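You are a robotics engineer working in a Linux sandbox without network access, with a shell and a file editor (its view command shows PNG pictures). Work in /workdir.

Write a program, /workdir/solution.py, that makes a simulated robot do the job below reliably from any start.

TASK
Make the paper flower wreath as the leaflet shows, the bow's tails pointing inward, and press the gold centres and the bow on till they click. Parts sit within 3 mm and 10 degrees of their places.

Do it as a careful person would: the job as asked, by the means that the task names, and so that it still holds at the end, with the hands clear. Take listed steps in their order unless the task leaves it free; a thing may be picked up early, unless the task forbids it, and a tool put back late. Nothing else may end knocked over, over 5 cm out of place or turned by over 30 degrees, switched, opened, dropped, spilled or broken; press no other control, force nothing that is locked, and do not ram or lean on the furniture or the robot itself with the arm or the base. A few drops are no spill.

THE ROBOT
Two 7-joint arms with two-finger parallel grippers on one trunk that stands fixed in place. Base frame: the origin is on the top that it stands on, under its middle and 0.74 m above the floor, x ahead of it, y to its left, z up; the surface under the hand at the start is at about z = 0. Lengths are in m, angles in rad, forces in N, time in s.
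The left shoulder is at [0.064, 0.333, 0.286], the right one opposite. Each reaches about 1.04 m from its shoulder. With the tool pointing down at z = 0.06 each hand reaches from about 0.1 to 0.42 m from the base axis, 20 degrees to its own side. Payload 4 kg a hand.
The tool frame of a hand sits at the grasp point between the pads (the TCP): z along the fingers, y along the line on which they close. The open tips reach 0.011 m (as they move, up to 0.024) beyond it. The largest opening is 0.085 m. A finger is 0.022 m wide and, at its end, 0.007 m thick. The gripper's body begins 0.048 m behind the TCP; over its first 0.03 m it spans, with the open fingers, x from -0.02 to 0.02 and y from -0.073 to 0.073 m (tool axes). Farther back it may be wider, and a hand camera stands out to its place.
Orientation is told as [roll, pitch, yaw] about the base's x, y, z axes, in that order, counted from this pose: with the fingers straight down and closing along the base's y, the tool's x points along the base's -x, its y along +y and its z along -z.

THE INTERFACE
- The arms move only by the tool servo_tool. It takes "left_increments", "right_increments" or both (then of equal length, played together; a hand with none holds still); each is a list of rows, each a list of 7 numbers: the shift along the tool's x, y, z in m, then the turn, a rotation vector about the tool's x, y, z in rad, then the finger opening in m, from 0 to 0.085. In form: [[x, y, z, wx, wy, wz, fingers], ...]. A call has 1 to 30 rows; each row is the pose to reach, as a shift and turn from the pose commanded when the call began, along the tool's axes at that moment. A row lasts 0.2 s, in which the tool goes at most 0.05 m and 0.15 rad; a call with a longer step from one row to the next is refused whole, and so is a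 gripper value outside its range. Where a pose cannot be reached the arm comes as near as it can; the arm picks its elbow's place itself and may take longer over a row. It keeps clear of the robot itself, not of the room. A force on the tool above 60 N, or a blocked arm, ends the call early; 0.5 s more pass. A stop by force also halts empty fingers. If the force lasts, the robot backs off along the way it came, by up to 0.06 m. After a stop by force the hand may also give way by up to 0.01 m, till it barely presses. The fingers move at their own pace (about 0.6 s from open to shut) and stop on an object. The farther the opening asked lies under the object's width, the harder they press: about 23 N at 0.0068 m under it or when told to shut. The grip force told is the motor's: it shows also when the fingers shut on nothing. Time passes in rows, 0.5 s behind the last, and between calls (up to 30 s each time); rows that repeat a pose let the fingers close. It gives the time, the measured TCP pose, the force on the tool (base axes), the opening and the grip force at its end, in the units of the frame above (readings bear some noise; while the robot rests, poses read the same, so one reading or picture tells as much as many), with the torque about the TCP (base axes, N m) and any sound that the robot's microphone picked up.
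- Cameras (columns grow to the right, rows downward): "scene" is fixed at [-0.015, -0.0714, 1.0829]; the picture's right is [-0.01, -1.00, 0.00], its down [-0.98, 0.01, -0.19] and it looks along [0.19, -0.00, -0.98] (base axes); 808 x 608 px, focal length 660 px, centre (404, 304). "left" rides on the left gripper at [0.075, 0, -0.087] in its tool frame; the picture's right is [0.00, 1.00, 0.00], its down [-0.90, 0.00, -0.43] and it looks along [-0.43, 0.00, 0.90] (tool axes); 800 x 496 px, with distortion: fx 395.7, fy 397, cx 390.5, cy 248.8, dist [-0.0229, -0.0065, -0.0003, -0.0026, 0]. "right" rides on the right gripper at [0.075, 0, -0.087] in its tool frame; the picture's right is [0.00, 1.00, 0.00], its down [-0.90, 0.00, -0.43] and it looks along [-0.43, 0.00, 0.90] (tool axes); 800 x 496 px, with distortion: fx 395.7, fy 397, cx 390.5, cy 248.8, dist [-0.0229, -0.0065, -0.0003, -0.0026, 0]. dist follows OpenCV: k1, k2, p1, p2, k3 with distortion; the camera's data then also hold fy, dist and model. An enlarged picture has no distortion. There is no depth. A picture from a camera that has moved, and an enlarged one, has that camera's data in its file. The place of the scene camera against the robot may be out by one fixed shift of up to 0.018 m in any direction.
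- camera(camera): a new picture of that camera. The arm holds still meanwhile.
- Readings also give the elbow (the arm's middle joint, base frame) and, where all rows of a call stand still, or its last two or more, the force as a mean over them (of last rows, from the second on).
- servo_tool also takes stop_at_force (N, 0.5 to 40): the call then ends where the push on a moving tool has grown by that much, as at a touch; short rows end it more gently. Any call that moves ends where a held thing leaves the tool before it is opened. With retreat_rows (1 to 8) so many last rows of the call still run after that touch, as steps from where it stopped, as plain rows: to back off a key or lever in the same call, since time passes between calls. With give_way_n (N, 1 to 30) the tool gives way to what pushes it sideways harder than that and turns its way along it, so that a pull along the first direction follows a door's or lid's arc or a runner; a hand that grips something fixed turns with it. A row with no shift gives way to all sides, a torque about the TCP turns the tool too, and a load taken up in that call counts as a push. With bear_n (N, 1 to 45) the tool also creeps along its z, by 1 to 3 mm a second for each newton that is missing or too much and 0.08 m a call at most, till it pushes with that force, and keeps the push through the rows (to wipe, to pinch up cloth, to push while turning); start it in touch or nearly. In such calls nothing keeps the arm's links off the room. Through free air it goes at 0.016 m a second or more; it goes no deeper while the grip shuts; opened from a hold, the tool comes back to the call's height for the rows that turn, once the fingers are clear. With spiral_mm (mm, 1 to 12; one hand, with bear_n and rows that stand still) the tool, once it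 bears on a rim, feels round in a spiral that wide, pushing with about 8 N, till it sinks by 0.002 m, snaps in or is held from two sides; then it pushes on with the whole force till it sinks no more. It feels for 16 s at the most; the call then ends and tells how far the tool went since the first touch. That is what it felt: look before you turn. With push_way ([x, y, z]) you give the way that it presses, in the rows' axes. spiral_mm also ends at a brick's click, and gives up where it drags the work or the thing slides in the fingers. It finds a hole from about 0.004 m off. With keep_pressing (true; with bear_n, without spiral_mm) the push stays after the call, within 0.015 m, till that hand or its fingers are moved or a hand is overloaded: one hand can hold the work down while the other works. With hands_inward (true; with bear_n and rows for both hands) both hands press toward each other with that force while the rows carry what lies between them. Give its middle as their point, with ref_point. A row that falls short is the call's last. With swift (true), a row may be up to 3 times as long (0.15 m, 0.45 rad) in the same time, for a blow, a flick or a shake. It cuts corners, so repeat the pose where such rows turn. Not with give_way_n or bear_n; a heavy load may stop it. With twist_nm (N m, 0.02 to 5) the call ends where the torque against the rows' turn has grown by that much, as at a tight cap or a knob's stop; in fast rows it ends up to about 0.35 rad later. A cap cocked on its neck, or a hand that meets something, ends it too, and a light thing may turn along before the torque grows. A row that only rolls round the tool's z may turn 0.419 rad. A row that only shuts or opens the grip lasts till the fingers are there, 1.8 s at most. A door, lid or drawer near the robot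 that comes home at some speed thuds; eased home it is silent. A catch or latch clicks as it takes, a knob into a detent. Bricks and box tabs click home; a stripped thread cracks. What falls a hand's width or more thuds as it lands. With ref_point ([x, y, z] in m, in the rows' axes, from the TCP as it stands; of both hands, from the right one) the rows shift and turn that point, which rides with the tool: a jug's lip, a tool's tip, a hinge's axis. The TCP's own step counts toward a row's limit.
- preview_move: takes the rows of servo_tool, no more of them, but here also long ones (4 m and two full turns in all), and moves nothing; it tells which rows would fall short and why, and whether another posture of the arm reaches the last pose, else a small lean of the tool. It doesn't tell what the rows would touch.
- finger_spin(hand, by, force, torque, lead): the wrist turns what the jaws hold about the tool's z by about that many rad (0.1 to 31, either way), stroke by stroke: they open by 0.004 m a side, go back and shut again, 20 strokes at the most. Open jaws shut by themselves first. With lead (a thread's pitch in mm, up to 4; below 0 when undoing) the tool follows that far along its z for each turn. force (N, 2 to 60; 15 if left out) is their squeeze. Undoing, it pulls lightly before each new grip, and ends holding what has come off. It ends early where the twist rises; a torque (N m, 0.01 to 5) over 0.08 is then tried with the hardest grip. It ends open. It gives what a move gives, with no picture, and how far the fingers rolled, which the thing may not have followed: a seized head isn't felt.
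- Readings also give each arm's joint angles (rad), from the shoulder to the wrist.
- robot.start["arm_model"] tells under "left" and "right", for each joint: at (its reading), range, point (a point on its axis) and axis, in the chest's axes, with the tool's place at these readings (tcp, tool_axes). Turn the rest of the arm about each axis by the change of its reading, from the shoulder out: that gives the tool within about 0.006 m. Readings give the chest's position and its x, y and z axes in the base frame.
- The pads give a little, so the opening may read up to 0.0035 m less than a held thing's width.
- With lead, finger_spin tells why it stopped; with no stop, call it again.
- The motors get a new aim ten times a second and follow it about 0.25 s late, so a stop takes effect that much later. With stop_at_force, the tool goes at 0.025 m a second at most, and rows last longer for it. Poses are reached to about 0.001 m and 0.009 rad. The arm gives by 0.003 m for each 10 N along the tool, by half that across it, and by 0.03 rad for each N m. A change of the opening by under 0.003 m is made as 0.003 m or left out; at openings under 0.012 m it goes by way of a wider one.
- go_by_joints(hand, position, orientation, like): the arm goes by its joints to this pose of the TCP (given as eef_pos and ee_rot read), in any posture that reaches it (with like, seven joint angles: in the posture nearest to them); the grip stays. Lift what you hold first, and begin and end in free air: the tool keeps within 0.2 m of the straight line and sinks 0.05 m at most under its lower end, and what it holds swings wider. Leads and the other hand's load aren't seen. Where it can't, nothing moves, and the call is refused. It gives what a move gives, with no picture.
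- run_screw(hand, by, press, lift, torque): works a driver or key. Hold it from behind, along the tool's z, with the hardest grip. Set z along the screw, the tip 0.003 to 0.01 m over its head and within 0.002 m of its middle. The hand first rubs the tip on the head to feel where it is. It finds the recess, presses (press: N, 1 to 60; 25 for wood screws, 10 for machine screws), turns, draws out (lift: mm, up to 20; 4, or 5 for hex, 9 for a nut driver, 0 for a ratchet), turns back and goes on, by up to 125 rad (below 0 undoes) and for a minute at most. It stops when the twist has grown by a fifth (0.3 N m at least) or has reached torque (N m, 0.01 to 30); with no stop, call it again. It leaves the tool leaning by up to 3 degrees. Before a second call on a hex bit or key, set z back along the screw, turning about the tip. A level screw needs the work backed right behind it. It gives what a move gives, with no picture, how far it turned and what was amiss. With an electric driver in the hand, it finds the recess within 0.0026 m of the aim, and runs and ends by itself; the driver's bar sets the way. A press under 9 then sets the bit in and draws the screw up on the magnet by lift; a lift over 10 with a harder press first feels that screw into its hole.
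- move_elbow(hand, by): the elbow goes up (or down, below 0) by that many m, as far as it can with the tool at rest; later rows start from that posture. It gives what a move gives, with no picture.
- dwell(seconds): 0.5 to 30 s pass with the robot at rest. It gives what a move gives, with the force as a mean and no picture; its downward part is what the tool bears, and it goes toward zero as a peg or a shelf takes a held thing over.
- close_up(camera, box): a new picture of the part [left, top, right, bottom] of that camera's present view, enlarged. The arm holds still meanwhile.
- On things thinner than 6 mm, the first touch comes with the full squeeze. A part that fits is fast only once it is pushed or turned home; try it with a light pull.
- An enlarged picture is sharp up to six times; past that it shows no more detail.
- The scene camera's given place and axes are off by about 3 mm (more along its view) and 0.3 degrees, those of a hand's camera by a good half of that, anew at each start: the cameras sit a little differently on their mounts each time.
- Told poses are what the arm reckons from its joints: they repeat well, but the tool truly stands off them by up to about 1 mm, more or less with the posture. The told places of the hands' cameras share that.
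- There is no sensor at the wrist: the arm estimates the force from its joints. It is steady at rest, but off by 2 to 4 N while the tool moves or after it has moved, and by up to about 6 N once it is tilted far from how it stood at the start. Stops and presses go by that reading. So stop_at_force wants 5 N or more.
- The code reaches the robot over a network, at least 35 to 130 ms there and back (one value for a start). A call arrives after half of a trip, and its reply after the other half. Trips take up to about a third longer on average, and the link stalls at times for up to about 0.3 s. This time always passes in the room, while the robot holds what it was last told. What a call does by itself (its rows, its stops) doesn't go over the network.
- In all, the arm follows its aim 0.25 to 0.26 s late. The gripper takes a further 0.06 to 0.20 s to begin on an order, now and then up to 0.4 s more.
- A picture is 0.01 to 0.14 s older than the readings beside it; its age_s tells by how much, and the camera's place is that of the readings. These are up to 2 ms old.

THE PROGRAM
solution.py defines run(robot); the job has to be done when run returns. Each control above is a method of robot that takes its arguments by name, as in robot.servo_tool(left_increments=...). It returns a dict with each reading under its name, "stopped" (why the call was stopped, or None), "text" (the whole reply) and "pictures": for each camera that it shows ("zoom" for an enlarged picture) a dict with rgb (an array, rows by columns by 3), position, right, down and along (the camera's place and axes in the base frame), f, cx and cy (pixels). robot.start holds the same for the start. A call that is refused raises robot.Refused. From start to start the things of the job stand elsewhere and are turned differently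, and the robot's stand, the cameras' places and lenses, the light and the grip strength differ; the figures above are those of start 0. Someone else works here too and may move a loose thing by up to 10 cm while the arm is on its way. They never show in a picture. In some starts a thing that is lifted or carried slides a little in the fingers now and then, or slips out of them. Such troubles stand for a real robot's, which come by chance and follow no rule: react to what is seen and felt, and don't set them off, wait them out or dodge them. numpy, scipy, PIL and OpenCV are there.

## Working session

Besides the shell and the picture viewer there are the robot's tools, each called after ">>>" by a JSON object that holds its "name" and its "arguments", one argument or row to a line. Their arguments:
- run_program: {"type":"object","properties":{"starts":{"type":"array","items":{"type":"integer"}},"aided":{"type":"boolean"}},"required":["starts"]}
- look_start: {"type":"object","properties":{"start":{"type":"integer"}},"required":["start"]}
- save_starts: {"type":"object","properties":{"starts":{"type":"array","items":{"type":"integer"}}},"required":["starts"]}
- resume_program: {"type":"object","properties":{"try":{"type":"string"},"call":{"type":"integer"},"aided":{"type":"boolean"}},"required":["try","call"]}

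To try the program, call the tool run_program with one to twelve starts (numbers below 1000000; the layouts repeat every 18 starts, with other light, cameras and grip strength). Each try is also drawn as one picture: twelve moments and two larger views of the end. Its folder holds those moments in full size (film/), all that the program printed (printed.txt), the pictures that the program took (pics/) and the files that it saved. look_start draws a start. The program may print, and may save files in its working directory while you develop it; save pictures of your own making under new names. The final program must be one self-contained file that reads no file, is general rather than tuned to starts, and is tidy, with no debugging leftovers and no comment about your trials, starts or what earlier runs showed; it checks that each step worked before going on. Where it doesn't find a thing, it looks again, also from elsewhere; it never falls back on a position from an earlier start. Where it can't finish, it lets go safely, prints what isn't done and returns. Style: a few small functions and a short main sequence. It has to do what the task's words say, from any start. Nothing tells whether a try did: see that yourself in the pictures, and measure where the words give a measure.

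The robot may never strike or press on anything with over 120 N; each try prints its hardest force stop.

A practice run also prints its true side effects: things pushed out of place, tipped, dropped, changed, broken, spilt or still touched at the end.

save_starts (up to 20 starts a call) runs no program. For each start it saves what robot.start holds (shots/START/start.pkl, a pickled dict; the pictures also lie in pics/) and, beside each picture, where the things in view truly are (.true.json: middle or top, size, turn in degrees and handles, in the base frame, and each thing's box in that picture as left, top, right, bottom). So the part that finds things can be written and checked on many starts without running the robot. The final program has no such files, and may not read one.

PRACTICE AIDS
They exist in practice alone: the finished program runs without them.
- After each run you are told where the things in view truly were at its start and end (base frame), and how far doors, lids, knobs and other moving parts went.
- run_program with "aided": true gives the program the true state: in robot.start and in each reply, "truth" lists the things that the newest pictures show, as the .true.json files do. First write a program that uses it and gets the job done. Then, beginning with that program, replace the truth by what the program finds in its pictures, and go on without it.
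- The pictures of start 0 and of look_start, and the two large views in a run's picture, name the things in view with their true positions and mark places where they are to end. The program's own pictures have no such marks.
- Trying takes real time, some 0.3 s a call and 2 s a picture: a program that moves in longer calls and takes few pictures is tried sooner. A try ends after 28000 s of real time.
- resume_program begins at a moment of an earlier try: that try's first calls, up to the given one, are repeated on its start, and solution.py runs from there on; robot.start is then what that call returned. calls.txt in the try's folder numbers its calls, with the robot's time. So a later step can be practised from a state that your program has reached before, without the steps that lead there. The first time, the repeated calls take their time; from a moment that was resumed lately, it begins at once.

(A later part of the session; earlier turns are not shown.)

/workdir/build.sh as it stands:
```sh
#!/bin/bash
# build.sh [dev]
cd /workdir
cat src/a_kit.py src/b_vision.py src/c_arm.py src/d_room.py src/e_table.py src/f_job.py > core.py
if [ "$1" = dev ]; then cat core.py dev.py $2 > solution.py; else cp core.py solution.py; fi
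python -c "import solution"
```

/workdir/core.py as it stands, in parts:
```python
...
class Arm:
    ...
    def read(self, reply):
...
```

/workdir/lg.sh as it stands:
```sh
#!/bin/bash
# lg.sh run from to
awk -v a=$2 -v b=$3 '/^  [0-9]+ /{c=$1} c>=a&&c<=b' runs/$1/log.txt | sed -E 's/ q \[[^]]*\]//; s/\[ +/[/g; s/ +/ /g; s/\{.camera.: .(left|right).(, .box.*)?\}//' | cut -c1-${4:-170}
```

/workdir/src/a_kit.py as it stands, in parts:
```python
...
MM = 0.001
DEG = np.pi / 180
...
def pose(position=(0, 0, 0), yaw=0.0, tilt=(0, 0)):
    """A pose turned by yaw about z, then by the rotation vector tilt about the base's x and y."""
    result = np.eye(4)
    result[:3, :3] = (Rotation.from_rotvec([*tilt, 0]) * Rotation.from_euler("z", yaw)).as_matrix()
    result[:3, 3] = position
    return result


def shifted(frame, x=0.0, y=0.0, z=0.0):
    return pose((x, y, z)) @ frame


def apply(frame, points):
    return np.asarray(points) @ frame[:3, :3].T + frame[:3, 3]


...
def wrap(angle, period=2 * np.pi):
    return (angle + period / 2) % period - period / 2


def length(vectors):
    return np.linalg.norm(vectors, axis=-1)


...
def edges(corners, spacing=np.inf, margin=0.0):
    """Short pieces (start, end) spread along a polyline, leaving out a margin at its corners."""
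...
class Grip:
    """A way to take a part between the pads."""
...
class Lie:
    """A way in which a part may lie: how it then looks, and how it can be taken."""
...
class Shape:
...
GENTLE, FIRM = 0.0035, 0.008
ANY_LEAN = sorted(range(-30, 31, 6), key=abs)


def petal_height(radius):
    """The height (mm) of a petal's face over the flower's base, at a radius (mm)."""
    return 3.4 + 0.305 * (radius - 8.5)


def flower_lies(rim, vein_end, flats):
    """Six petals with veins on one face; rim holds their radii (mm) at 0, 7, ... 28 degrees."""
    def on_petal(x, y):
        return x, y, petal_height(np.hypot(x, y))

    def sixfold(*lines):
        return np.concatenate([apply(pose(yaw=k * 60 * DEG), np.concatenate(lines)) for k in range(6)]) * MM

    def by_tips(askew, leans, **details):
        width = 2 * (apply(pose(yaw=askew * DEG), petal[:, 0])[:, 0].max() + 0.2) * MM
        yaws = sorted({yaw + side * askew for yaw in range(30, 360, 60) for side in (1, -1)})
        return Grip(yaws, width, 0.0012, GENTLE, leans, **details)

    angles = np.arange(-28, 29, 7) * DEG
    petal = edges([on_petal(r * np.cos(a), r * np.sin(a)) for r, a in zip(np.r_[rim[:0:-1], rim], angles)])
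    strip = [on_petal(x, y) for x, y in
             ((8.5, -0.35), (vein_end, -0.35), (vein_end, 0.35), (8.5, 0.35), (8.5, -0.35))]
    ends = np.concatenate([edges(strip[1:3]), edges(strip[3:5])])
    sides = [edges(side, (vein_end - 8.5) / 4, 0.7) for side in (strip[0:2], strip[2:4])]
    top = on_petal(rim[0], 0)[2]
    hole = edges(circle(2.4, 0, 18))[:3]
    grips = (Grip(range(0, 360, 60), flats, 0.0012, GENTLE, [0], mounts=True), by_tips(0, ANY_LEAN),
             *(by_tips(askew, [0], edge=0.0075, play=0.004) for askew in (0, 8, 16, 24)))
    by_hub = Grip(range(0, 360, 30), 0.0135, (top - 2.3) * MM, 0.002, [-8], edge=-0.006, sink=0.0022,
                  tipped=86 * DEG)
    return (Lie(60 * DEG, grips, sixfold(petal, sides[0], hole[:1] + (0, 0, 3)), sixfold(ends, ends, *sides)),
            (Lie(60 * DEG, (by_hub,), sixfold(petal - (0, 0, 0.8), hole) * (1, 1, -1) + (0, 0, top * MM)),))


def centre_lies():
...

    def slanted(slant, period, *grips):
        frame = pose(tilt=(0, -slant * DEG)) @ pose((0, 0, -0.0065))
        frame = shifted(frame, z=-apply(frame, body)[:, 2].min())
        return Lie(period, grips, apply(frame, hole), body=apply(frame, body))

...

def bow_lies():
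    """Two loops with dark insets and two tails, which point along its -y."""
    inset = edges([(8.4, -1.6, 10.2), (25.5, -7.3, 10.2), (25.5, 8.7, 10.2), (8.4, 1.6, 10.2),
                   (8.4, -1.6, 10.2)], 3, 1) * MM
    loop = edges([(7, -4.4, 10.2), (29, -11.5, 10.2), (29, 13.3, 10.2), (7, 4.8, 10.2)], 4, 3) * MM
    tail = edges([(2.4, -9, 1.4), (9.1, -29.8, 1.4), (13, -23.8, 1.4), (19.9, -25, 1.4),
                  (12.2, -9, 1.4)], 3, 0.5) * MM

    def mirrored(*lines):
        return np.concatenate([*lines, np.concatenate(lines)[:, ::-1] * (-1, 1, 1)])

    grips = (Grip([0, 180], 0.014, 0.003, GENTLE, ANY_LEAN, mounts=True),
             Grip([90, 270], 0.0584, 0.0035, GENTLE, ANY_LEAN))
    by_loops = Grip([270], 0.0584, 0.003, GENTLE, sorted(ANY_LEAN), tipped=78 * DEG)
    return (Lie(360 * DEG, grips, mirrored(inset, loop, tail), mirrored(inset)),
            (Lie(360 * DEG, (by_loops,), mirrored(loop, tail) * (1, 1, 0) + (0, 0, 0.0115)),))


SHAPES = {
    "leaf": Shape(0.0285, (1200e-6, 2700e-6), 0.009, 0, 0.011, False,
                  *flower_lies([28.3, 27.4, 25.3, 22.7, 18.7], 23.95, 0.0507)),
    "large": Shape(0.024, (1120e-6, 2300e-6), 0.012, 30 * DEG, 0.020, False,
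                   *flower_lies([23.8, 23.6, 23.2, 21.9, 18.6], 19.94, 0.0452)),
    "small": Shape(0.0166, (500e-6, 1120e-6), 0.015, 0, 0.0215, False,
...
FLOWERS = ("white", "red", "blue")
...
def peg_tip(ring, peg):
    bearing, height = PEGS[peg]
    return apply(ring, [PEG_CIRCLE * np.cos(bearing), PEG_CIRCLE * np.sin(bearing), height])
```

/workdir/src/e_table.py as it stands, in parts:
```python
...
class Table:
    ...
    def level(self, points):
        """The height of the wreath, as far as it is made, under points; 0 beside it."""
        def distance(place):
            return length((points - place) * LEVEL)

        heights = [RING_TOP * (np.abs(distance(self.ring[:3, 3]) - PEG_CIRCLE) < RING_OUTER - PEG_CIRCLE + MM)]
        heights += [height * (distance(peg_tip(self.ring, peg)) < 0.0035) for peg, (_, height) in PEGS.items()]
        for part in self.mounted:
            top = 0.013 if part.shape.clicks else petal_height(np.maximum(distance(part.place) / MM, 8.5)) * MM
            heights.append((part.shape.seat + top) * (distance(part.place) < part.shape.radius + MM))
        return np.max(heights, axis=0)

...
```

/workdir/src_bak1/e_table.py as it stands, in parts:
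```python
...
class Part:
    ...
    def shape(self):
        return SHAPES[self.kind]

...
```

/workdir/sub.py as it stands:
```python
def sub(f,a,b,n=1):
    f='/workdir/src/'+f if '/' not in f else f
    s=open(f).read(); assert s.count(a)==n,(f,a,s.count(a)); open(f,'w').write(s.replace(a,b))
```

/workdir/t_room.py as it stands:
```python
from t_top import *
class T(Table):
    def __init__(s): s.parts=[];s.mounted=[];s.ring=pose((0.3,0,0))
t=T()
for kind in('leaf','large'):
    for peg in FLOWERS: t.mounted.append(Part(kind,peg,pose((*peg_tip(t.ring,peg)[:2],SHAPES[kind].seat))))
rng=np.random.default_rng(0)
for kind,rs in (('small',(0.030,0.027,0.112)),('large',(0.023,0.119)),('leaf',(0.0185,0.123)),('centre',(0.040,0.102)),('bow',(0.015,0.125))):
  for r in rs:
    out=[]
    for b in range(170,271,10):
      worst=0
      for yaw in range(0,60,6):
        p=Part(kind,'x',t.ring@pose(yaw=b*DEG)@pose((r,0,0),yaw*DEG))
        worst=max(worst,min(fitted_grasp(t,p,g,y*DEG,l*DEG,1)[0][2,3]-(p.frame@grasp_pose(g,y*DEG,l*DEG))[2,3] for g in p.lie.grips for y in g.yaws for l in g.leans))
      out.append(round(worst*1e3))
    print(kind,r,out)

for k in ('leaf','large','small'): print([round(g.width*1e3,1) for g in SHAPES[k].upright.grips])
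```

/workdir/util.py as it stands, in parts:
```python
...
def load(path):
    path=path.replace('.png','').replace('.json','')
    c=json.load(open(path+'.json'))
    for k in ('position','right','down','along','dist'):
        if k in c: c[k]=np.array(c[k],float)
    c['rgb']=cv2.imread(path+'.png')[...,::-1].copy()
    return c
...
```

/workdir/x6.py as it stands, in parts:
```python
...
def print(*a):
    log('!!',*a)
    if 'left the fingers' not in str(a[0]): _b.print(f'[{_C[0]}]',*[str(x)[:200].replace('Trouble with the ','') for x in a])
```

```bash
cd /workdir; python - <<'E'
from sub import sub
sub('a_kit.py','''        width = 2 * (apply(pose(yaw=askew * DEG), petal[:, 0])[:, 0].max() + 0.2) * MM
''','''        width = 2 * ((radii * np.cos(angles + askew * DEG)).max() + 0.2) * MM
''')
sub('a_kit.py','''    angles = np.arange(-28, 29, 7) * DEG
    petal = edges([on_petal(r * np.cos(a), r * np.sin(a)) for r, a in zip(np.r_[rim[:0:-1], rim], angles)])
''','''    radii, angles = np.r_[rim[:0:-1], rim], np.arange(-28, 29, 7) * DEG
    petal = edges([on_petal(r * np.cos(a), r * np.sin(a)) for r, a in zip(radii, angles)])
''')
sub('a_kit.py','[0], edge=0.0075, play=0.004) for','[0], **CRAMPED) for')
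sub('a_kit.py','''ANY_LEAN = sorted(range(-30, 31, 6), key=abs)
''','''ANY_LEAN, ANY_YAW = sorted(range(-30, 31, 6), key=abs), range(0, 360, 20)
CRAMPED = {"edge": 0.008, "play": 0.004}        # for a part that lies close against the ring
''')
s=open('src/a_kit.py').read(); a=s.index('    def slanted('); b=s.index('def bow_lies')
s=s[:a]+'''    def slanted(slant, period, yaws):
        frame = pose(tilt=(0, -slant * DEG)) @ pose((0, 0, -0.0065))
        frame = shifted(frame, z=-apply(frame, body)[:, 2].min())
        grips = (Grip(yaws, 0.0125, 0.002, FIRM, ANY_LEAN, edge=0.006, tipped=70 * DEG),
                 Grip([180], 0.0125, 0.002, FIRM, ANY_LEAN), Grip(ANY_YAW, 0.015, 0.002, FIRM, [0], **CRAMPED))
        return Lie(period, grips, apply(frame, hole), body=apply(frame, body))

    upright = (Grip(ANY_YAW, 0.0125, 0.0048, FIRM, ANY_LEAN, mounts=True),
               Grip(ANY_YAW, 0.0125, 0.0048, FIRM, [0], **CRAMPED))
    return (Lie(0, upright, hole, body=body),
            (*(slanted(slant, 360 * DEG, [0]) for slant in (90, 120, 155)), slanted(180, 0, ANY_YAW)))


'''+s[b:]
open('src/a_kit.py','w').write(s)
sub('e_table.py','''            top = 0.013 if part.shape.clicks else petal_height(np.maximum(distance(part.place) / MM, 8.5)) * MM
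            heights.append((part.shape.seat + top) * (distance(part.place) < part.shape.radius + MM))
''','''            x, y, _ = apply(np.linalg.inv(part.frame), points).T
            rim = np.minimum(part.shape.radius + MM, 0.029 - 0.015 * np.abs(wrap(np.arctan2(y, x), 60 * DEG)))
            top = 0.013 if part.shape.clicks else petal_height(np.maximum(np.hypot(x, y) / MM, 8.5)) * MM
            heights.append((part.shape.seat + top) * (np.hypot(x, y) < rim))
''')
E
./build.sh; sed -i 's/SHAPES\[kind\].seat))))/SHAPES[kind].seat),SHAPES[kind].yaw)))/; s/for k in (.leaf.*//' t_room.py; python t_room.py
```

```text
small 0.03 [0, 0, 0, 0, 0, 0, 0, 0, 0, 0, 0]
small 0.027 [0, 0, 0, 0, 0, 0, 0, 0, 0, 0, 0]
small 0.112 [0, 0, 0, 0, 0, 0, 0, 0, 0, 0, 0]
large 0.023 [0, 0, 0, 0, 0, 0, 0, 0, 0, 0, 0]
large 0.119 [0, 0, 0, 0, 0, 0, 0, 0, 0, 0, 0]
leaf 0.0185 [0, 0, 0, 0, 0, 0, 0, 0, 0, 0, 0]
leaf 0.123 [0, 0, 0, 0, 0, 0, 0, 0, 0, 0, 0]
centre 0.04 [5, 5, 5, 5, 5, 5, 5, 5, 5, 5, 5]
centre 0.102 [0, 0, 0, 0, 0, 0, 0, 0, 0, 0, 0]
bow 0.015 [0, 0, 0, 0, 0, 0, 0, 0, 0, 0, 0]
bow 0.125 [0, 0, 0, 0, 0, 0, 0, 0, 0, 0, 0]
```

```bash
cd /workdir; sed -i 's/ANY_LEAN, ANY_YAW = sorted(range(-30, 31, 6), key=abs), range(0, 360, 20)/ANY_LEAN, ANY_YAW = sorted(range(-30, 31, 6), key=abs), range(0, 360, 20)/; s/Grip(ANY_YAW, 0.0125, 0.0048, FIRM, \[0\], \*\*CRAMPED)/Grip(range(0, 360, 10), 0.0125, 0.0048, FIRM, [0], **CRAMPED)/' src/a_kit.py; sed -i "s/^DROP=.*/DROP=('small','centre','bow')/" x6.py; ./build.sh dev x6.py
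```

```text
(no output)
```

>>> {"name": "run_program", "arguments": {
  "starts": [21,26,30,31],
  "aided": true
}}

```text
start 21: the program ran to its end; ended at 1208 s after 702 calls; force stops 0; side effects: none; picture: runs/030_start21/film.png
truly, at the start (base frame, m): wreath ring middle [0.285, 0.049, 0.012], turned -82.0 degrees; leaf rosette middle [0.276, 0.221, 0.005], turned -149.0 degrees; large white flower middle [0.114, -0.049, 0.004], turned 41.0 degrees; small white flower middle [0.416, 0.337, 0.003], turned 0.0 degrees; leaf rosette middle [0.202, -0.169, 0.005], turned -79.0 degrees; large red flower middle [0.175, 0.248, 0.004], turned 116.0 degrees; small red flower middle [0.339, -0.134, 0.003], turned 18.0 degrees; leaf rosette middle [0.262, 0.312, 0.005], turned 51.0 degrees; large blue flower middle [0.092, -0.201, 0.004], turned 101.0 degrees; small blue flower middle [0.361, 0.208, 0.003], turned 107.0 degrees; gold flower centre middle [0.352, 0.357, 0.006], turned -24.0 degrees; gold flower centre middle [0.369, 0.31, 0.006], turned 155.0 degrees; gold flower centre middle [0.359, -0.197, 0.006], turned 142.0 degrees; purple paper bow middle [0.087, 0.084, 0.006], turned -47.0 degrees; wreath leaflet middle [0.53, 0.095, 0.133], turned -90.0 degrees
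truly, at the end (base frame, m): wreath ring middle [0.285, 0.049, 0.012], turned -82.0 degrees; leaf rosette middle [0.252, 0.112, 0.014], turned -143.0 degrees; large white flower middle [0.251, 0.112, 0.016], turned 71.0 degrees; small white flower middle [0.251, 0.112, 0.018], turned -22.0 degrees; leaf rosette middle [0.214, 0.039, 0.014], turned -83.0 degrees; large red flower middle [0.214, 0.039, 0.016], turned 67.0 degrees; small red flower middle [0.214, 0.039, 0.018], turned 35.0 degrees; leaf rosette middle [0.269, -0.021, 0.014], turned 98.0 degrees; large blue flower middle [0.269, -0.02, 0.016], turned 128.0 degrees; small blue flower middle [0.269, -0.02, 0.018], turned 37.0 degrees; gold flower centre middle [0.214, 0.039, 0.025], turned -57.0 degrees; gold flower centre middle [0.27, -0.021, 0.025], turned -93.0 degrees; gold flower centre middle [0.252, 0.112, 0.025], turned 52.0 degrees; purple paper bow middle [0.346, 0.057, 0.015], turned -83.0 degrees; wreath leaflet middle [0.53, 0.095, 0.133], turned -90.0 degrees
[16] green leaf: it is not where it was seen.
[164] drop ('small', 'white') 0.0
[178] pick  r73 z23 t34 grip0 rel33
[221] drop ('small', 'red') 0.5
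[236] pick  r82 z17 t8 grip0 rel0
[263] drop ('small', 'blue') 1.0
[277] pick  r36 z1 t15 grip3 rel15
[313] gold centre: it is not where it was seen.
[328] drop ('centre', 'white') 0.7
[341] pick fallen r41 z0 t0 grip0 rel0
[446] drop ('centre', 'red') 0.7
[462] pick fallen r109 z0 t0 grip2 rel0
[547] gold centre: it is not where it was seen.
[584] drop ('centre', 'blue') 1.3
[593] pick fallen r64 z9 t0 grip0 rel6
[669] drop ('bow', 'bow') 1.0
[682] pick  r79 z9 t0 grip0 rel0
[702] The wreath is done.

start 26: the program ran to its end; ended at 1187 s after 712 calls; force stops 0; side effects: none; picture: runs/030_start26/film.png
truly, at the start (base frame, m): wreath ring middle [0.33, -0.156, 0.012], turned -91.0 degrees; leaf rosette middle [0.484, 0.209, 0.005], turned -78.0 degrees; large white flower middle [0.214, -0.332, 0.004], turned -68.0 degrees; small white flower middle [0.367, 0.227, 0.003], turned -90.0 degrees; leaf rosette middle [0.123, -0.047, 0.005], turned 15.0 degrees; large red flower middle [0.437, 0.116, 0.004], turned 62.0 degrees; small red flower middle [0.141, -0.234, 0.003], turned 134.0 degrees; leaf rosette middle [0.297, 0.009, 0.005], turned -157.0 degrees; large blue flower middle [0.367, -0.445, 0.004], turned 63.0 degrees; small blue flower middle [0.317, 0.143, 0.003], turned -15.0 degrees; gold flower centre middle [0.379, 0.024, 0.006], turned 74.0 degrees; gold flower centre middle [0.148, 0.048, 0.006], turned -21.0 degrees; gold flower centre middle [0.209, -0.451, 0.006], turned -31.0 degrees; purple paper bow middle [0.075, -0.17, 0.006], turned -8.0 degrees; wreath leaflet middle [0.604, -0.141, 0.133], turned -90.0 degrees; blue snowflake t-shirt middle [0.376, -0.796, 0.024], its own corners (two of the hem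, then the upper outer ends) [[0.353, -0.781, 0.002], [0.298, -0.754, 0.003], [0.314, -0.738, 0.004], [0.444, -0.819, 0.001]], the middle of its top edge [0.342, -0.681, 0.002], 26% lying open
truly, at the end (base frame, m): wreath ring middle [0.328, -0.157, 0.012], turned -91.0 degrees; leaf rosette middle [0.303, -0.223, 0.014], turned -149.0 degrees; large white flower middle [0.305, -0.09, 0.016], turned 2.0 degrees; small white flower middle [0.305, -0.09, 0.018], turned -150.0 degrees; leaf rosette middle [0.257, -0.156, 0.014], turned 29.0 degrees; large red flower middle [0.257, -0.156, 0.016], turned -1.0 degrees; small red flower middle [0.257, -0.156, 0.018], turned 149.0 degrees; leaf rosette middle [0.305, -0.089, 0.014], turned -150.0 degrees; large blue flower middle [0.303, -0.224, 0.016], turned 122.0 degrees; small blue flower middle [0.303, -0.224, 0.018], turned -31.0 degrees; gold flower centre middle [0.257, -0.156, 0.025], turned 24.0 degrees; gold flower centre middle [0.305, -0.09, 0.025], turned -71.0 degrees; gold flower centre middle [0.303, -0.223, 0.025], turned -174.0 degrees; purple paper bow middle [0.391, -0.158, 0.015], turned -91.0 degrees
[147] drop ('small', 'white') 1.0
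[162] pick  r111 z-1 t0 grip0 rel0
[192] drop ('small', 'red') 0.7
[205] pick  r111 z-0 t0 grip1 rel12
[244] drop ('small', 'blue') 0.5
[258] pick  r50 z14 t6 grip1 rel24
[297] drop ('centre', 'white') 1.0
[308] pick fallen r41 z0 t0 grip2 rel0
[312] gold centre: the fingers did not close on it.
[328] pick fallen r40 z0 t0 grip0 rel0
[451] drop ('centre', 'red') 1.0
[467] pick fallen r26 z0 t0 grip0 rel0
[511] gold centre: it is not where it was seen.
[574] drop ('centre', 'blue') 1.3
[588] pick fallen r112 z0 t0 grip2 rel0
[679] drop ('bow', 'bow') 1.0
[692] pick  r81 z9 t0 grip0 rel0
[712] The wreath is done.

start 30: the program ran to its end; ended at 807 s after 515 calls; force stops 0; side effects: none; picture: runs/030_start30/film.png
truly, at the start (base frame, m): wreath ring middle [0.277, 0.092, 0.012], turned -88.0 degrees; leaf rosette middle [0.065, 0.211, 0.005], turned -68.0 degrees; large white flower middle [0.358, -0.149, 0.004], turned 146.0 degrees; small white flower middle [0.264, 0.299, 0.003], turned -146.0 degrees; leaf rosette middle [0.078, -0.095, 0.005], turned -167.0 degrees; large red flower middle [0.408, 0.334, 0.004], turned -2.0 degrees; small red flower middle [0.142, -0.17, 0.003], turned 42.0 degrees; leaf rosette middle [0.16, 0.269, 0.005], turned 75.0 degrees; large blue flower middle [0.324, -0.059, 0.004], turned 154.0 degrees; small blue flower middle [0.298, 0.46, 0.003], turned 18.0 degrees; gold flower centre middle [0.139, 0.177, 0.006], turned -114.0 degrees; gold flower centre middle [0.325, 0.256, 0.006], turned 18.0 degrees; gold flower centre middle [0.251, -0.096, 0.006], turned 76.0 degrees; purple paper bow middle [0.243, -0.05, 0.006], turned -1.0 degrees; wreath leaflet middle [0.556, 0.082, 0.133],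 turned -89.0 degrees
truly, at the end (base frame, m): wreath ring middle [0.277, 0.093, 0.012], turned -88.0 degrees; leaf rosette middle [0.206, 0.091, 0.014], turned -87.0 degrees; large white flower middle [0.251, 0.159, 0.016], turned -116.0 degrees; small white flower middle [0.25, 0.159, 0.018], turned -148.0 degrees; leaf rosette middle [0.256, 0.025, 0.014], turned -147.0 degrees; large red flower middle [0.206, 0.09, 0.016], turned -56.0 degrees; small red flower middle [0.206, 0.091, 0.018], turned 151.0 degrees; leaf rosette middle [0.251, 0.159, 0.014], turned 32.0 degrees; large blue flower middle [0.256, 0.025, 0.016], turned 123.0 degrees; small blue flower middle [0.256, 0.025, 0.018], turned -30.0 degrees; gold flower centre middle [0.25, 0.159, 0.025], turned -140.0 degrees; gold flower centre middle [0.255, 0.026, 0.025], turned 97.0 degrees; gold flower centre middle [0.206, 0.091, 0.025], turned 111.0 degrees; purple paper bow middle [0.339, 0.095, 0.015], turned -88.0 degrees
[175] drop ('small', 'white') 0.3
[188] pick  r73 z19 t8 grip0 rel0
[218] drop ('small', 'red') 1.0
[231] pick  r113 z-0 t0 grip0 rel0
[260] drop ('small', 'blue') 1.0
[273] pick  r112 z-0 t0 grip0 rel0
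[315] drop ('centre', 'white') 1.0
[325] pick  r76 z9 t0 grip0 rel0
[357] drop ('centre', 'red') 1.3
[396] drop ('centre', 'blue') 0.3
[411] pick fallen r74 z19 t0 grip0 rel12
[482] drop ('bow', 'bow') 1.0
[495] pick  r82 z8 t0 grip0 rel0
[515] The wreath is done.

start 31: the program ran to its end; ended at 821 s after 518 calls; force stops 0; side effects: none; picture: runs/030_start31/film.png
truly, at the start (base frame, m): wreath ring middle [0.27, -0.02, 0.012], turned -90.0 degrees; leaf rosette middle [0.24, 0.151, 0.005], turned -156.0 degrees; large white flower middle [0.301, -0.36, 0.004], turned -35.0 degrees; small white flower middle [0.425, 0.264, 0.003], turned -6.0 degrees; leaf rosette middle [0.246, -0.224, 0.005], turned -76.0 degrees; large red flower middle [0.341, -0.199, 0.004], turned 13.0 degrees; small red flower middle [0.096, 0.002, 0.003], turned -24.0 degrees; leaf rosette middle [0.037, 0.174, 0.005], turned -95.0 degrees; large blue flower middle [0.192, -0.304, 0.004], turned 5.0 degrees; small blue flower middle [0.407, 0.074, 0.003], turned -46.0 degrees; gold flower centre middle [0.329, 0.16, 0.006], turned 105.0 degrees; gold flower centre middle [0.306, 0.202, 0.006], turned 166.0 degrees; gold flower centre middle [0.46, -0.276, 0.006], turned 20.0 degrees; purple paper bow middle [0.141, -0.176, 0.006], turned -40.0 degrees; wreath leaflet middle [0.551, -0.02, 0.133], turned -90.0 degrees
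truly, at the end (base frame, m): wreath ring middle [0.27, -0.021, 0.012], turned -90.0 degrees; leaf rosette middle [0.246, 0.046, 0.014], turned -150.0 degrees; large white flower middle [0.246, 0.046, 0.016], turned 65.0 degrees; small white flower middle [0.246, 0.045, 0.018], turned -29.0 degrees; leaf rosette middle [0.199, -0.021, 0.014], turned -90.0 degrees; large red flower middle [0.199, -0.022, 0.016], turned 61.0 degrees; small red flower middle [0.199, -0.021, 0.018], turned -30.0 degrees; leaf rosette middle [0.246, -0.088, 0.014], turned -142.0 degrees; large blue flower middle [0.246, -0.088, 0.016], turned 70.0 degrees; small blue flower middle [0.246, -0.088, 0.018], turned -83.0 degrees; gold flower centre middle [0.246, 0.046, 0.025], turned 95.0 degrees; gold flower centre middle [0.199, -0.021, 0.025], turned -168.0 degrees; gold flower centre middle [0.246, -0.088, 0.025], turned 86.0 degrees; purple paper bow middle [0.332, -0.021, 0.015], turned -90.0 degrees
[163] drop ('small', 'white') 0.5
[177] pick  r31 z0 t0 grip2 rel0
[230] drop ('small', 'red') 1.0
[270] drop ('small', 'blue') 0.5
[284] pick  r51 z16 t0 grip1 rel30
[324] drop ('centre', 'white') 0.0
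[333] pick  r70 z20 t0 grip0 rel0
[357] gold centre: it is not where it was seen.
[363] gold centre: it is not where it was seen.
[376] drop ('centre', 'red') 1.0
[385] pick  r52 z9 t0 grip0 rel0
[419] drop ('centre', 'blue') 0.7
[486] drop ('bow', 'bow') 1.0
[499] pick  r85 z10 t0 grip0 rel0
[518] The wreath is done.
```

```bash
cd /workdir; python -c "
import json
t=json.load(open('shots/1/pics/000_scene.true.json'))['things']
print(t[0]);print(t[1])"; cat runs/030_start31/printed.txt | tail -3; ./lg.sh 030_start31 262 312 120 | grep -v "rough\|close_up\|camera" | head -70
```

```text
{'name': 'wreath ring', 'centre': [0.32, -0.12, 0.012], 'size': [0.19, 0.19, 0.024], 'yaw': -90.0, 'tilt': 0, 'foot_top_z': [0.0, 0.025], 'box': [359, 222, 488, 344]}
{'name': 'leaf rosette', 'centre': [0.131, -0.085, 0.005], 'size': [0.057, 0.051, 0.009], 'yaw': 100.0, 'tilt': 0, 'foot_top_z': [0.0, 0.009], 'box': [434, 387, 472, 427]}
[486] drop ('bow', 'bow') 1.0
[499] pick  r85 z10 t0 grip0 rel0
[518] The wreath is done.
 exact (406.8,75.1,-0.0) yaw 14.1 tilt 0.2 1.0
 264 t417 se l [406.8 75. 44.2] [0. 0.1 134. ] w 42.2 g 0.1 F [0.2, 0.7, -0.6] 
 265 t420 se l [406.7 75.2 24.6] [0. 0.1 134. ] w 42.2 g 0.0 F [-1.0, 0.7, 0.2] 
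 266 t421 se l [406.8 75.2 24.6] [0. 0.1 134. ] w 31.4 g 11.6 F [-1.0, 0.7, 0.3] 
 267 t424 se l [407.2 75. 74.8] [0. 0.1 134. ] w 31.4 g 12.2 F [0.0, 0.4, -0.1] 
 268 t426 go l [245.7 -40.6 75. ] [-0.1 0.2 89.9] w 31.4 g 11.4 F [0.9, 0.6, 0.3] 
 way left cost 0.1 clear [150.529 88.773 102.582] 
 peg [245.697 -85.78 24.5 ] [245.774 -85.86 24.5 ]
 270 t427 se l [246.2 -63.2 75. ] [1.2 2.3 90.1] w 31.4 g 11.3 F [-0.8, -0.7, -0.5] 
!! drop ('small', 'blue') 0.5
 271 t429 se l [246.2 -63.2 75. ] [1.2 2.3 90. ] w 37.6 g 0.1 F [-0.7, -0.7, -0.5] 
!! Trouble with the blue small: the part left the fingers.
 272 t431 go l [270.1 -18.9 246.7] [0.2 0.1 90. ] w 37.6 g 0.1 F [0.6, 0.9, -1.7] 
 way left cost 0.2 clear [229.631 74.119 185.534] 
 exact (246.1,-63.6,14.6) yaw -29.1 tilt 2.9 1.0
 exact (246.2,-63.6,14.7) yaw -29.1 tilt 3.3 1.0
 exact (246.1,-63.6,14.5) yaw -29.0 tilt 2.7 1.0
 exact (246.1,-63.6,14.6) yaw -29.1 tilt 2.9 1.0
 exact (246.1,-63.6,14.6) yaw -29.1 tilt 3.1 1.0
 exact (246.2,-63.6,14.6) yaw 30.9 tilt 3.1 1.0
search took 11.554988861083984
 280 t440 go l [359.8 329.1 420.5] [0. 0.2 179.9] w 37.6 g 0.1 F [0.5, 1.3, -0.4] 
 281 t442 se r [359.2 -354.9 420.1] [-0.2 0. 174.8] w 43.6 g 0.0 F [0.3, 2.3, -4.4] 
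 282 t445 go r [248.2 -59.2 75.2] [1.5 -27.3 -119.7] w 43.6 g 0.1 F [-0.7, -0.8, 0.7] 
 way right cost 12.7 clear [143.18 117.605 114.843] width 0.033600000000000005 direct False
 exact (245.0,-63.6,15.6) yaw -28.9 tilt 3.1 0.99
!! pick r51 z16 t0 grip1 rel30
 285 t447 se r [247.7 -58.4 62.7] [0.2 -30. -119.1] w 43.6 g 0.1 F [-0.4, -0.1, -0.6] 
 286 t449 se r [248.1 -57.7 42.9] [0.2 -30. -119.1] w 43.6 g 0.2 F [-2.8, -1.2, -0.2] 
 287 t451 se r [248.1 -57.7 42.9] [0.2 -30. -119.1] w 32.3 g 10.5 F [-2.6, -1.2, -0.1] 
 288 t453 se r [248.4 -57.5 74.7] [0.2 -30. -119.1] w 32.3 g 11.1 F [-2.5, 1.4, -2.3] 
 289 t455 go r [293.3 -194.3 75.3] [0.1 -30.2 -120.2] w 32.3 g 10.3 F [-2.1, 1.0, -0.5] 
 way right cost 1.2 clear [90.548 106.796 184.176] 
 290 t457 se r [293.7 -193.9 42. ] [0.1 -30.2 -120.2] w 32.3 g 11.0 F [-1.1, -0.1, -1.1] 
 291 t459 se r [293.8 -194.2 27.9] [0.1 -30.2 -120.2] w 32.0 g 10.1 F [-0.7, 1.7, 0.9] 
 292 t461 se r [293.6 -194.2 27. ] [0.1 -30.2 -120.2] w 41.3 g 0.0 F [-0.7, 1.7, -2.2] 
 293 t463 se r [293.7 -194.1 75.3] [0.1 -30.1 -120.1] w 41.3 g 0.0 F [-1.3, 0.5, -1.5] 
 294 t466 go r [301.9 -189.2 110.5] [0.1 0.1 -149.3] w 41.3 g 0.0 F [-1.4, -1.6, -2.0] 
 295 t467 go r [289.5 -200. 75.1] [0.1 0. -149.7] w 41.3 g 0.1 F [0.1, 3.2, 0.3] 
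 way right cost 0.3 clear [108.293 92.592 165.163] width 0.0316 direct True
 exact (289.6,-200.1,0.2) yaw -30.0 tilt 0.1 1.0
 298 t469 se r [289.6 -200.4 44.6] [0.1 0.1 -149.7] w 41.3 g 0.0 F [0.6, 1.0, -2.2] 
 299 t472 se r [289.4 -200. 24.3] [0.1 0. -149.7] w 41.3 g 0.1 F [-0.7, 0.8, -0.3] 
 300 t473 se r [289.5 -200. 24.3] [0.1 0.1 -150.2] w 31.4 g 11.6 F [-2.5, 0.9, 1.0] 
 301 t475 se r [289.5 -200. 74.9] [0.1 0.1 -150.2] w 31.4 g 11.9 F [0.3, 0.2, 0.5] 
 302 t477 go r [206.7 -108.3 75.2] [0.2 0.1 -150.2] w 31.4 g 11.9 F [-0.5, 1.0, 1.0] 
 way right cost 0.1 clear [154.43 101.914 96.227] 
 peg [245.774 -85.86 24.5 ] [244.903 -86.253 24.5 ]
 exact (206.5,-107.5,51.2) yaw -30.3 tilt 1.3 1.0
 slid 1.1 hold (-0.2,-0.9,-24.0) yaw 119.9 tilt 1.5
 305 t480 se r [245. -87.2 75. ] [1.5 -0.1 -149.8] w 31.4 g 11.4 F [0.0, -0.2, -0.3] 
 306 t481 se r [245. -87. 53.8] [1.5 0. -149.8] w 31.4 g 11.6 F [0.5, -0.3, -2.1] 
 exact (245.2,-86.9,29.9) yaw -29.9 tilt 0.1 1.0
 slid 0.4 hold (-0.2,-0.6,-23.9) yaw 119.9 tilt 1.4
 308 t483 se r [244.5 -86.4 50.2] [1.5 0. -149.8] w 31.4 g 11.8 F [-1.3, -0.7, -0.6] 
 309 t485 se r [244.2 -86.7 44.5] [1.5 0. -149.8] w 31.4 g 11.3 F [-0.2, -0.6, -2.8] 
 exact (244.7,-86.5,20.6) yaw -29.9 tilt 0.1 1.0
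 slid 0.3 hold (-0.5,-0.6,-23.9) yaw 119.9 tilt 1.4
 311 t487 se r [244.2 -86.6 44.5] [1.5 0. -149.8] w 39.6 g 0.0 F [-0.2, -0.7, -2.5] 
 312 t488 se r [244.5 -86.6 75. ] [1.5 0. -149.8] w 39.6 g 0.0 F [-2.2, 1.9, -0.8] 
```

```bash
cd /workdir; ./lg.sh 030_start31 312 316 120 | grep "exact\|STEP"; ./lg.sh 030_start31 405 480 130 | grep -v "rough\|close_up\|camera\|way" | cut -c1-110 | head -70; grep -n "exact" runs/030_start31/log.txt | awk '/\(24[3-8]\.[0-9],-8[4-9]/' | cut -c1-80
```

```text
 exact (245.2,-86.4,15.1) yaw -30.4 tilt 0.2 1.0
=== STEP ('centre', 'gold', 'white') ['pubo148,-171', 'goce461,-276', 'goce328,159', 'goce305,199']
 405 t622 se r [197.7 -20. 75.3] [0. -0.2 -69.8] w 20.8 g 0.1 F [-0.5, -1.0, -1.5] 
=== STEP ('centre', 'gold', 'blue') ['pubo148,-171', 'goce461,-276']
 406 t624 se r [197.7 -20.1 75.2] [0. -0.2 -69.8] w 20.8 g 0.0 F [-0.6, -1.0, -1.5] 
 407 t626 go r [371.3 -128.6 91.7] [0. 0. -88.9] w 20.8 g 0.1 F [0.6, 2.7, -0.2] 
 408 t629 go r [460.5 -328.7 110.3] [-0.1 0.3 -107.3] w 20.8 g 0.1 F [-2.4, 0.2, 1.3] 
 409 t630 go r [460.9 -276.4 74.5] [0. 0. -100.1] w 20.8 g 0.0 F [0.0, -0.4, -0.3] 
 412 t632 se r [459.8 -275.3 49.2] [0.1 0.1 -100.2] w 20.8 g 0.1 F [-0.9, 0.0, -1.9] 
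 413 t635 se r [459.7 -275.7 28.7] [0.1 0.1 -100.2] w 20.8 g 0.0 F [0.4, 0.8, 0.0] 
 414 t636 se r [459.8 -275.6 29. ] [0.1 0.1 -100.2] w 12.5 g 28.4 F [1.0, 1.0, 0.8] 
 415 t638 se r [460.1 -275.3 75.4] [0.1 0.1 -100.2] w 12.5 g 28.3 F [0.2, -0.7, -1.2] 
 416 t640 go r [301.6 -189. 109.5] [-0.1 0. -63.8] w 12.5 g 28.5 F [-0.7, -0.3, -0.9] 
 417 t642 go r [272.9 -122.7 74.9] [0.3 0.1 -50.3] w 12.5 g 27.9 F [0.8, 0.7, 0.3] 
 peg [244.971 -88.226 24.5 ] [245.969 -88.038 24.5 ]
 419 t643 se r [265.8 -112. 75.2] [-0.9 3.9 -50.4] w 12.5 g 28.5 F [-0.5, -0.2, -0.7] 
!! drop ('centre', 'blue') 0.7
 420 t645 se r [265.8 -112. 75.1] [-0.9 3.8 -50.4] w 19.1 g 0.0 F [-0.6, -0.1, -0.7] 
!! Trouble with the gold centre: the part left the fingers.
 421 t648 go r [269.6 -21.6 247.3] [-0.2 0.1 -59.9] w 19.1 g 0.2 F [0.5, -0.5, 0.6] 
search took 2.713388681411743
 424 t651 se r [269.9 -21.8 247.1] [-0.2 0.1 -59.9] w 23.1 g 0.1 F [0.9, -0.5, 0.7] 
 425 t654 go r [286.5 -159.8 75.3] [0.1 0.1 -40.2] w 23.1 g 0.1 F [-0.4, 1.7, -3.3] 
 428 t658 go r [390.5 -234.9 225.9] [0. -0.1 -112.6] w 22.8 g 0.1 F [-0.3, 0.8, -1.3] 
 429 t661 go r [359.1 -355.1 419.7] [-0.1 -0.1 175. ] w 23.1 g 0.0 F [2.0, -1.0, -0.4] 
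 430 t663 se l [360.1 328.6 420.5] [-0.1 0.2 -179.8] w 22.4 g 0.0 F [0.0, 1.2, -1.0] 
 431 t666 go l [286.8 -164.8 74.5] [-0.1 0.1 96.1] w 22.4 g 0.0 F [-0.2, 0.9, -1.0] 
 434 t668 se l [287.5 -163.8 46.4] [-0.1 0.1 96.1] w 22.4 g 0.1 F [-0.2, -0.2, -2.0] 
 435 t671 se l [287.2 -163.7 26. ] [0. 0.1 96.1] w 22.4 g 0.0 F [0.2, 0.3, -1.7] 
 436 t672 se l [287.2 -163.7 26. ] [-0.1 0.1 96.1] w 12.5 g 24.5 F [0.3, 0.4, -1.8] 
 437 t674 se l [287.6 -163.2 74.9] [-0.1 0.1 96.1] w 12.5 g 24.5 F [-0.1, 0.0, -1.3] 
 438 t678 go l [198.8 87. 109.7] [0.2 -0.1 102.8] w 12.5 g 24.3 F [0.0, -0.1, -0.4] 
 439 t682 go l [267. -215.6 79.8] [2.7 37.8 124. ] w 12.5 g 24.4 F [0.3, 1.5, -0.7] 
 440 t685 go l [339.9 -284.2 75.1] [0.2 70.3 150. ] w 12.5 g 24.5 F [-0.6, -0.5, 0.2] 
 441 t686 se l [340. -284.6 37.2] [0.2 70. 150.2] w 12.5 g 24.2 F [-0.1, 1.1, -1.7] 
 442 t689 se l [339.8 -284.5 22.1] [0.1 70. 150.1] w 12.5 g 24.8 F [-1.1, 0.2, -0.9] 
 443 t690 se l [339.8 -284.5 22. ] [0.1 70. 150.1] w 27.1 g 0.1 F [-1.2, 0.3, -0.9] 
 444 t692 se l [339.6 -284.1 74.9] [0.1 70. 150.1] w 27.1 g 0.1 F [-0.7, 0.4, -2.1] 
 445 t696 go l [422.4 -300.2 175.5] [27. 43.9 162.2] w 27.1 g 0.1 F [0.4, -0.9, -1.3] 
 446 t700 go l [460. -90.1 303. ] [19.4 25. 152.6] w 27.1 g 0.1 F [0.0, 0.9, -0.5] 
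 447 t703 go l [349.4 251.1 420.3] [0.2 0. 164.9] w 27.1 g 0.1 F [0.5, 1.0, -0.2] 
 448 t705 go l [360.1 329. 420.1] [0. 0.1 179.8] w 27.1 g 0.1 F [-0.3, 1.0, -2.9] 
 449 t707 go r [407.2 -320.6 228.1] [0.8 -0.6 -147.1] w 22.8 g 0.1 F [-0.6, 1.9, -0.3] 
 450 t710 go r [349.5 -289.5 75. ] [0.1 -0.2 -109.9] w 23.1 g 0.1 F [0.0, 2.0, -2.4] 
 453 t712 se r [349.7 -289.7 49. ] [0.1 -0.2 -110. ] w 22.8 g 0.1 F [-0.9, -1.2, -0.3] 
 454 t715 se r [349.7 -289.8 28.3] [0.1 -0.2 -110. ] w 22.8 g 0.0 F [-0.2, -1.0, -2.3] 
 455 t716 se r [349.7 -289.8 28.3] [0.1 -0.2 -110. ] w 11.9 g 28.7 F [-0.2, -1.1, -2.2] 
 456 t718 se r [349.6 -289.9 74.7] [0.1 -0.2 -110. ] w 11.9 g 28.8 F [-0.6, 0.8, 0.3] 
 457 t721 go r [275.1 -122.3 75. ] [0. 0. -50.1] w 11.9 g 29.4 F [0.1, 2.0, -0.1] 
 peg [245.969 -88.038 24.5 ] [245.61 -88.107 24.5 ]
 slid 0.6 hold (-0.1,-0.6,-28.3) yaw -100.0 tilt 0.2
 460 t723 se r [246. -88.5 74.9] [0. 0.1 -50.2] w 11.9 g 28.8 F [0.1, -0.3, -0.2] 
 461 t724 se r [246.2 -88.1 57.1] [0. 0. -50.2] w 11.9 g 28.1 F [1.0, 0.2, -0.6] 
 slid 0.3 hold (-0.1,-0.3,-28.3) yaw -100.0 tilt 0.2
 463 t726 se r [246.2 -87.9 54.1] [0. 0. -50.2] w 11.9 g 28.5 F [1.1, -0.2, 0.4] 
 464 t728 se r [245.9 -88. 48.6] [0. 0. -50.2] w 11.9 g 28.4 F [-1.6, 1.0, -1.5] 
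 slid 0.4 hold (-0.1,0.1,-28.3) yaw -100.0 tilt 0.2
 466 t730 se r [246.3 -87.7 47.9] [0. 0. -50.2] w 11.9 g 27.9 F [-1.6, 0.1, 4.1] 
 467 t732 se r [246.3 -87.6 47.8] [0.2 0.1 -50.2] w 11.9 g 28.9 F [-1.3, 0.4, 9.1] 
 468 t733 se r [246.4 -87.4 47.8] [0.1 0. -50.2] w 11.9 g 28.1 F [-2.2, -0.9, 12.0] 
 469 t735 se r [245.8 -87.8 47. ] [0.1 0. -50.2] w 11.9 g 28.5 F [-2.7, -1.1, 15.8] {'heard': 'snap'}
 470 t736 se r [245.8 -87.8 47.1] [0. 0. -50.2] w 11.9 g 28.3 F [-1.2, 0.9, -0.3] 
 471 t738 se r [245.8 -87.8 47. ] [0. 0. -50.2] w 20.8 g 0.1 F [-1.0, -0.6, -0.6] 
 472 t739 se r [245.9 -87.9 74.9] [0. 0. -50.2] w 20.8 g 0.0 F [-0.5, 0.8, -2.9] 
=== STEP ('bow', 'purple', 'bow') ['pubo148,-171']
 473 t742 go r [383.8 -190.5 230. ] [0.5 -0.4 -118. ] w 20.8 g 0.0 F [-1.2, 1.5, -0.3] 
 474 t745 go r [358.7 -355.3 420.4] [-0.1 0.3 174.9] w 20.8 g 0.1 F [1.1, -0.3, -0.1] 
 475 t746 se l [359.8 328.5 420.1] [0. 0.1 179.8] w 24.4 g 0.2 F [-0.4, 1.1, -2.5] 
 476 t749 go l [393.7 43.9 267.7] [-2.2 0.9 160.1] w 24.4 g 0.0 F [0.6, -0.2, -1.3] 
 477 t751 go l [147.1 -170.3 74.6] [0. 0. 140.9] w 24.4 g 0.1 F [-0.1, 1.2, -0.2] 
 exact (147.3,-168.9,0.5) yaw -39.8 tilt 0.5 1.0
 480 t754 se l [147.4 -168.7 47.6] [0. 0.1 140.4] w 24.4 g 0.1 F [-1.1, -0.5, 0.0] 
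137:    exact (246.4,-86.8,29.3) yaw -29.7 tilt 0.1 1.0
143:    exact (245.3,-87.2,10.0) yaw -30.2 tilt 0.1 0.97
149:    exact (245.2,-87.1,9.7) yaw -30.1 tilt 0.1 1.0
276:    exact (245.8,-85.4,29.6) yaw 60.2 tilt 0.2 1.0
282:    exact (244.9,-86.5,19.5) yaw 60.2 tilt 0.2 1.0
288:    exact (245.0,-86.3,11.9) yaw 61.6 tilt 0.1 1.0
607:    exact (245.2,-86.9,29.9) yaw -29.9 tilt 0.1 1.0
613:    exact (244.7,-86.5,20.6) yaw -29.9 tilt 0.1 1.0
619:    exact (245.2,-86.4,15.1) yaw -30.4 tilt 0.2 1.0
```

```bash
cd /workdir; cat >> dev.py <<'E'
_run2=run
def run(robot):
    _run2(robot)
    T=robot.camera(camera='scene').get('truth')
    if not T: return
    T=T['things'] if isinstance(T,dict) else T
    ring=[t for t in T if t['name']=='wreath ring'][0]; R=pose((*ring['centre'][:2],0),ring['yaw']*DEG); out=[]
    for t in T:
        n=t['name']; k='leaf' if 'rosette' in n else 'centre' if 'centre' in n else 'bow' if 'paper bow' in n else n.split()[0]
        if k not in SHAPES: continue
        d=min(length((np.array(t['centre'])-peg_tip(R,p))[:2]) for p in FLOWERS) if k!='bow' else length(apply(R,(0,0.062,0))[:2]-t['centre'][:2])
        a=0 if k=='centre' else wrap((t['yaw']-ring['yaw'])*DEG-SHAPES[k].yaw,SHAPES[k].upright.period)/DEG
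        z=t['centre'][2]-dict(leaf=.014,large=.016,small=.018,centre=.025,bow=.015)[k]
        out.append((d*1e3,abs(a),abs(z)*1e3))
    _b.print('VERDICT',len(out),np.max(out,0).round(1))
E
./build.sh dev
```

```text
(no output)
```

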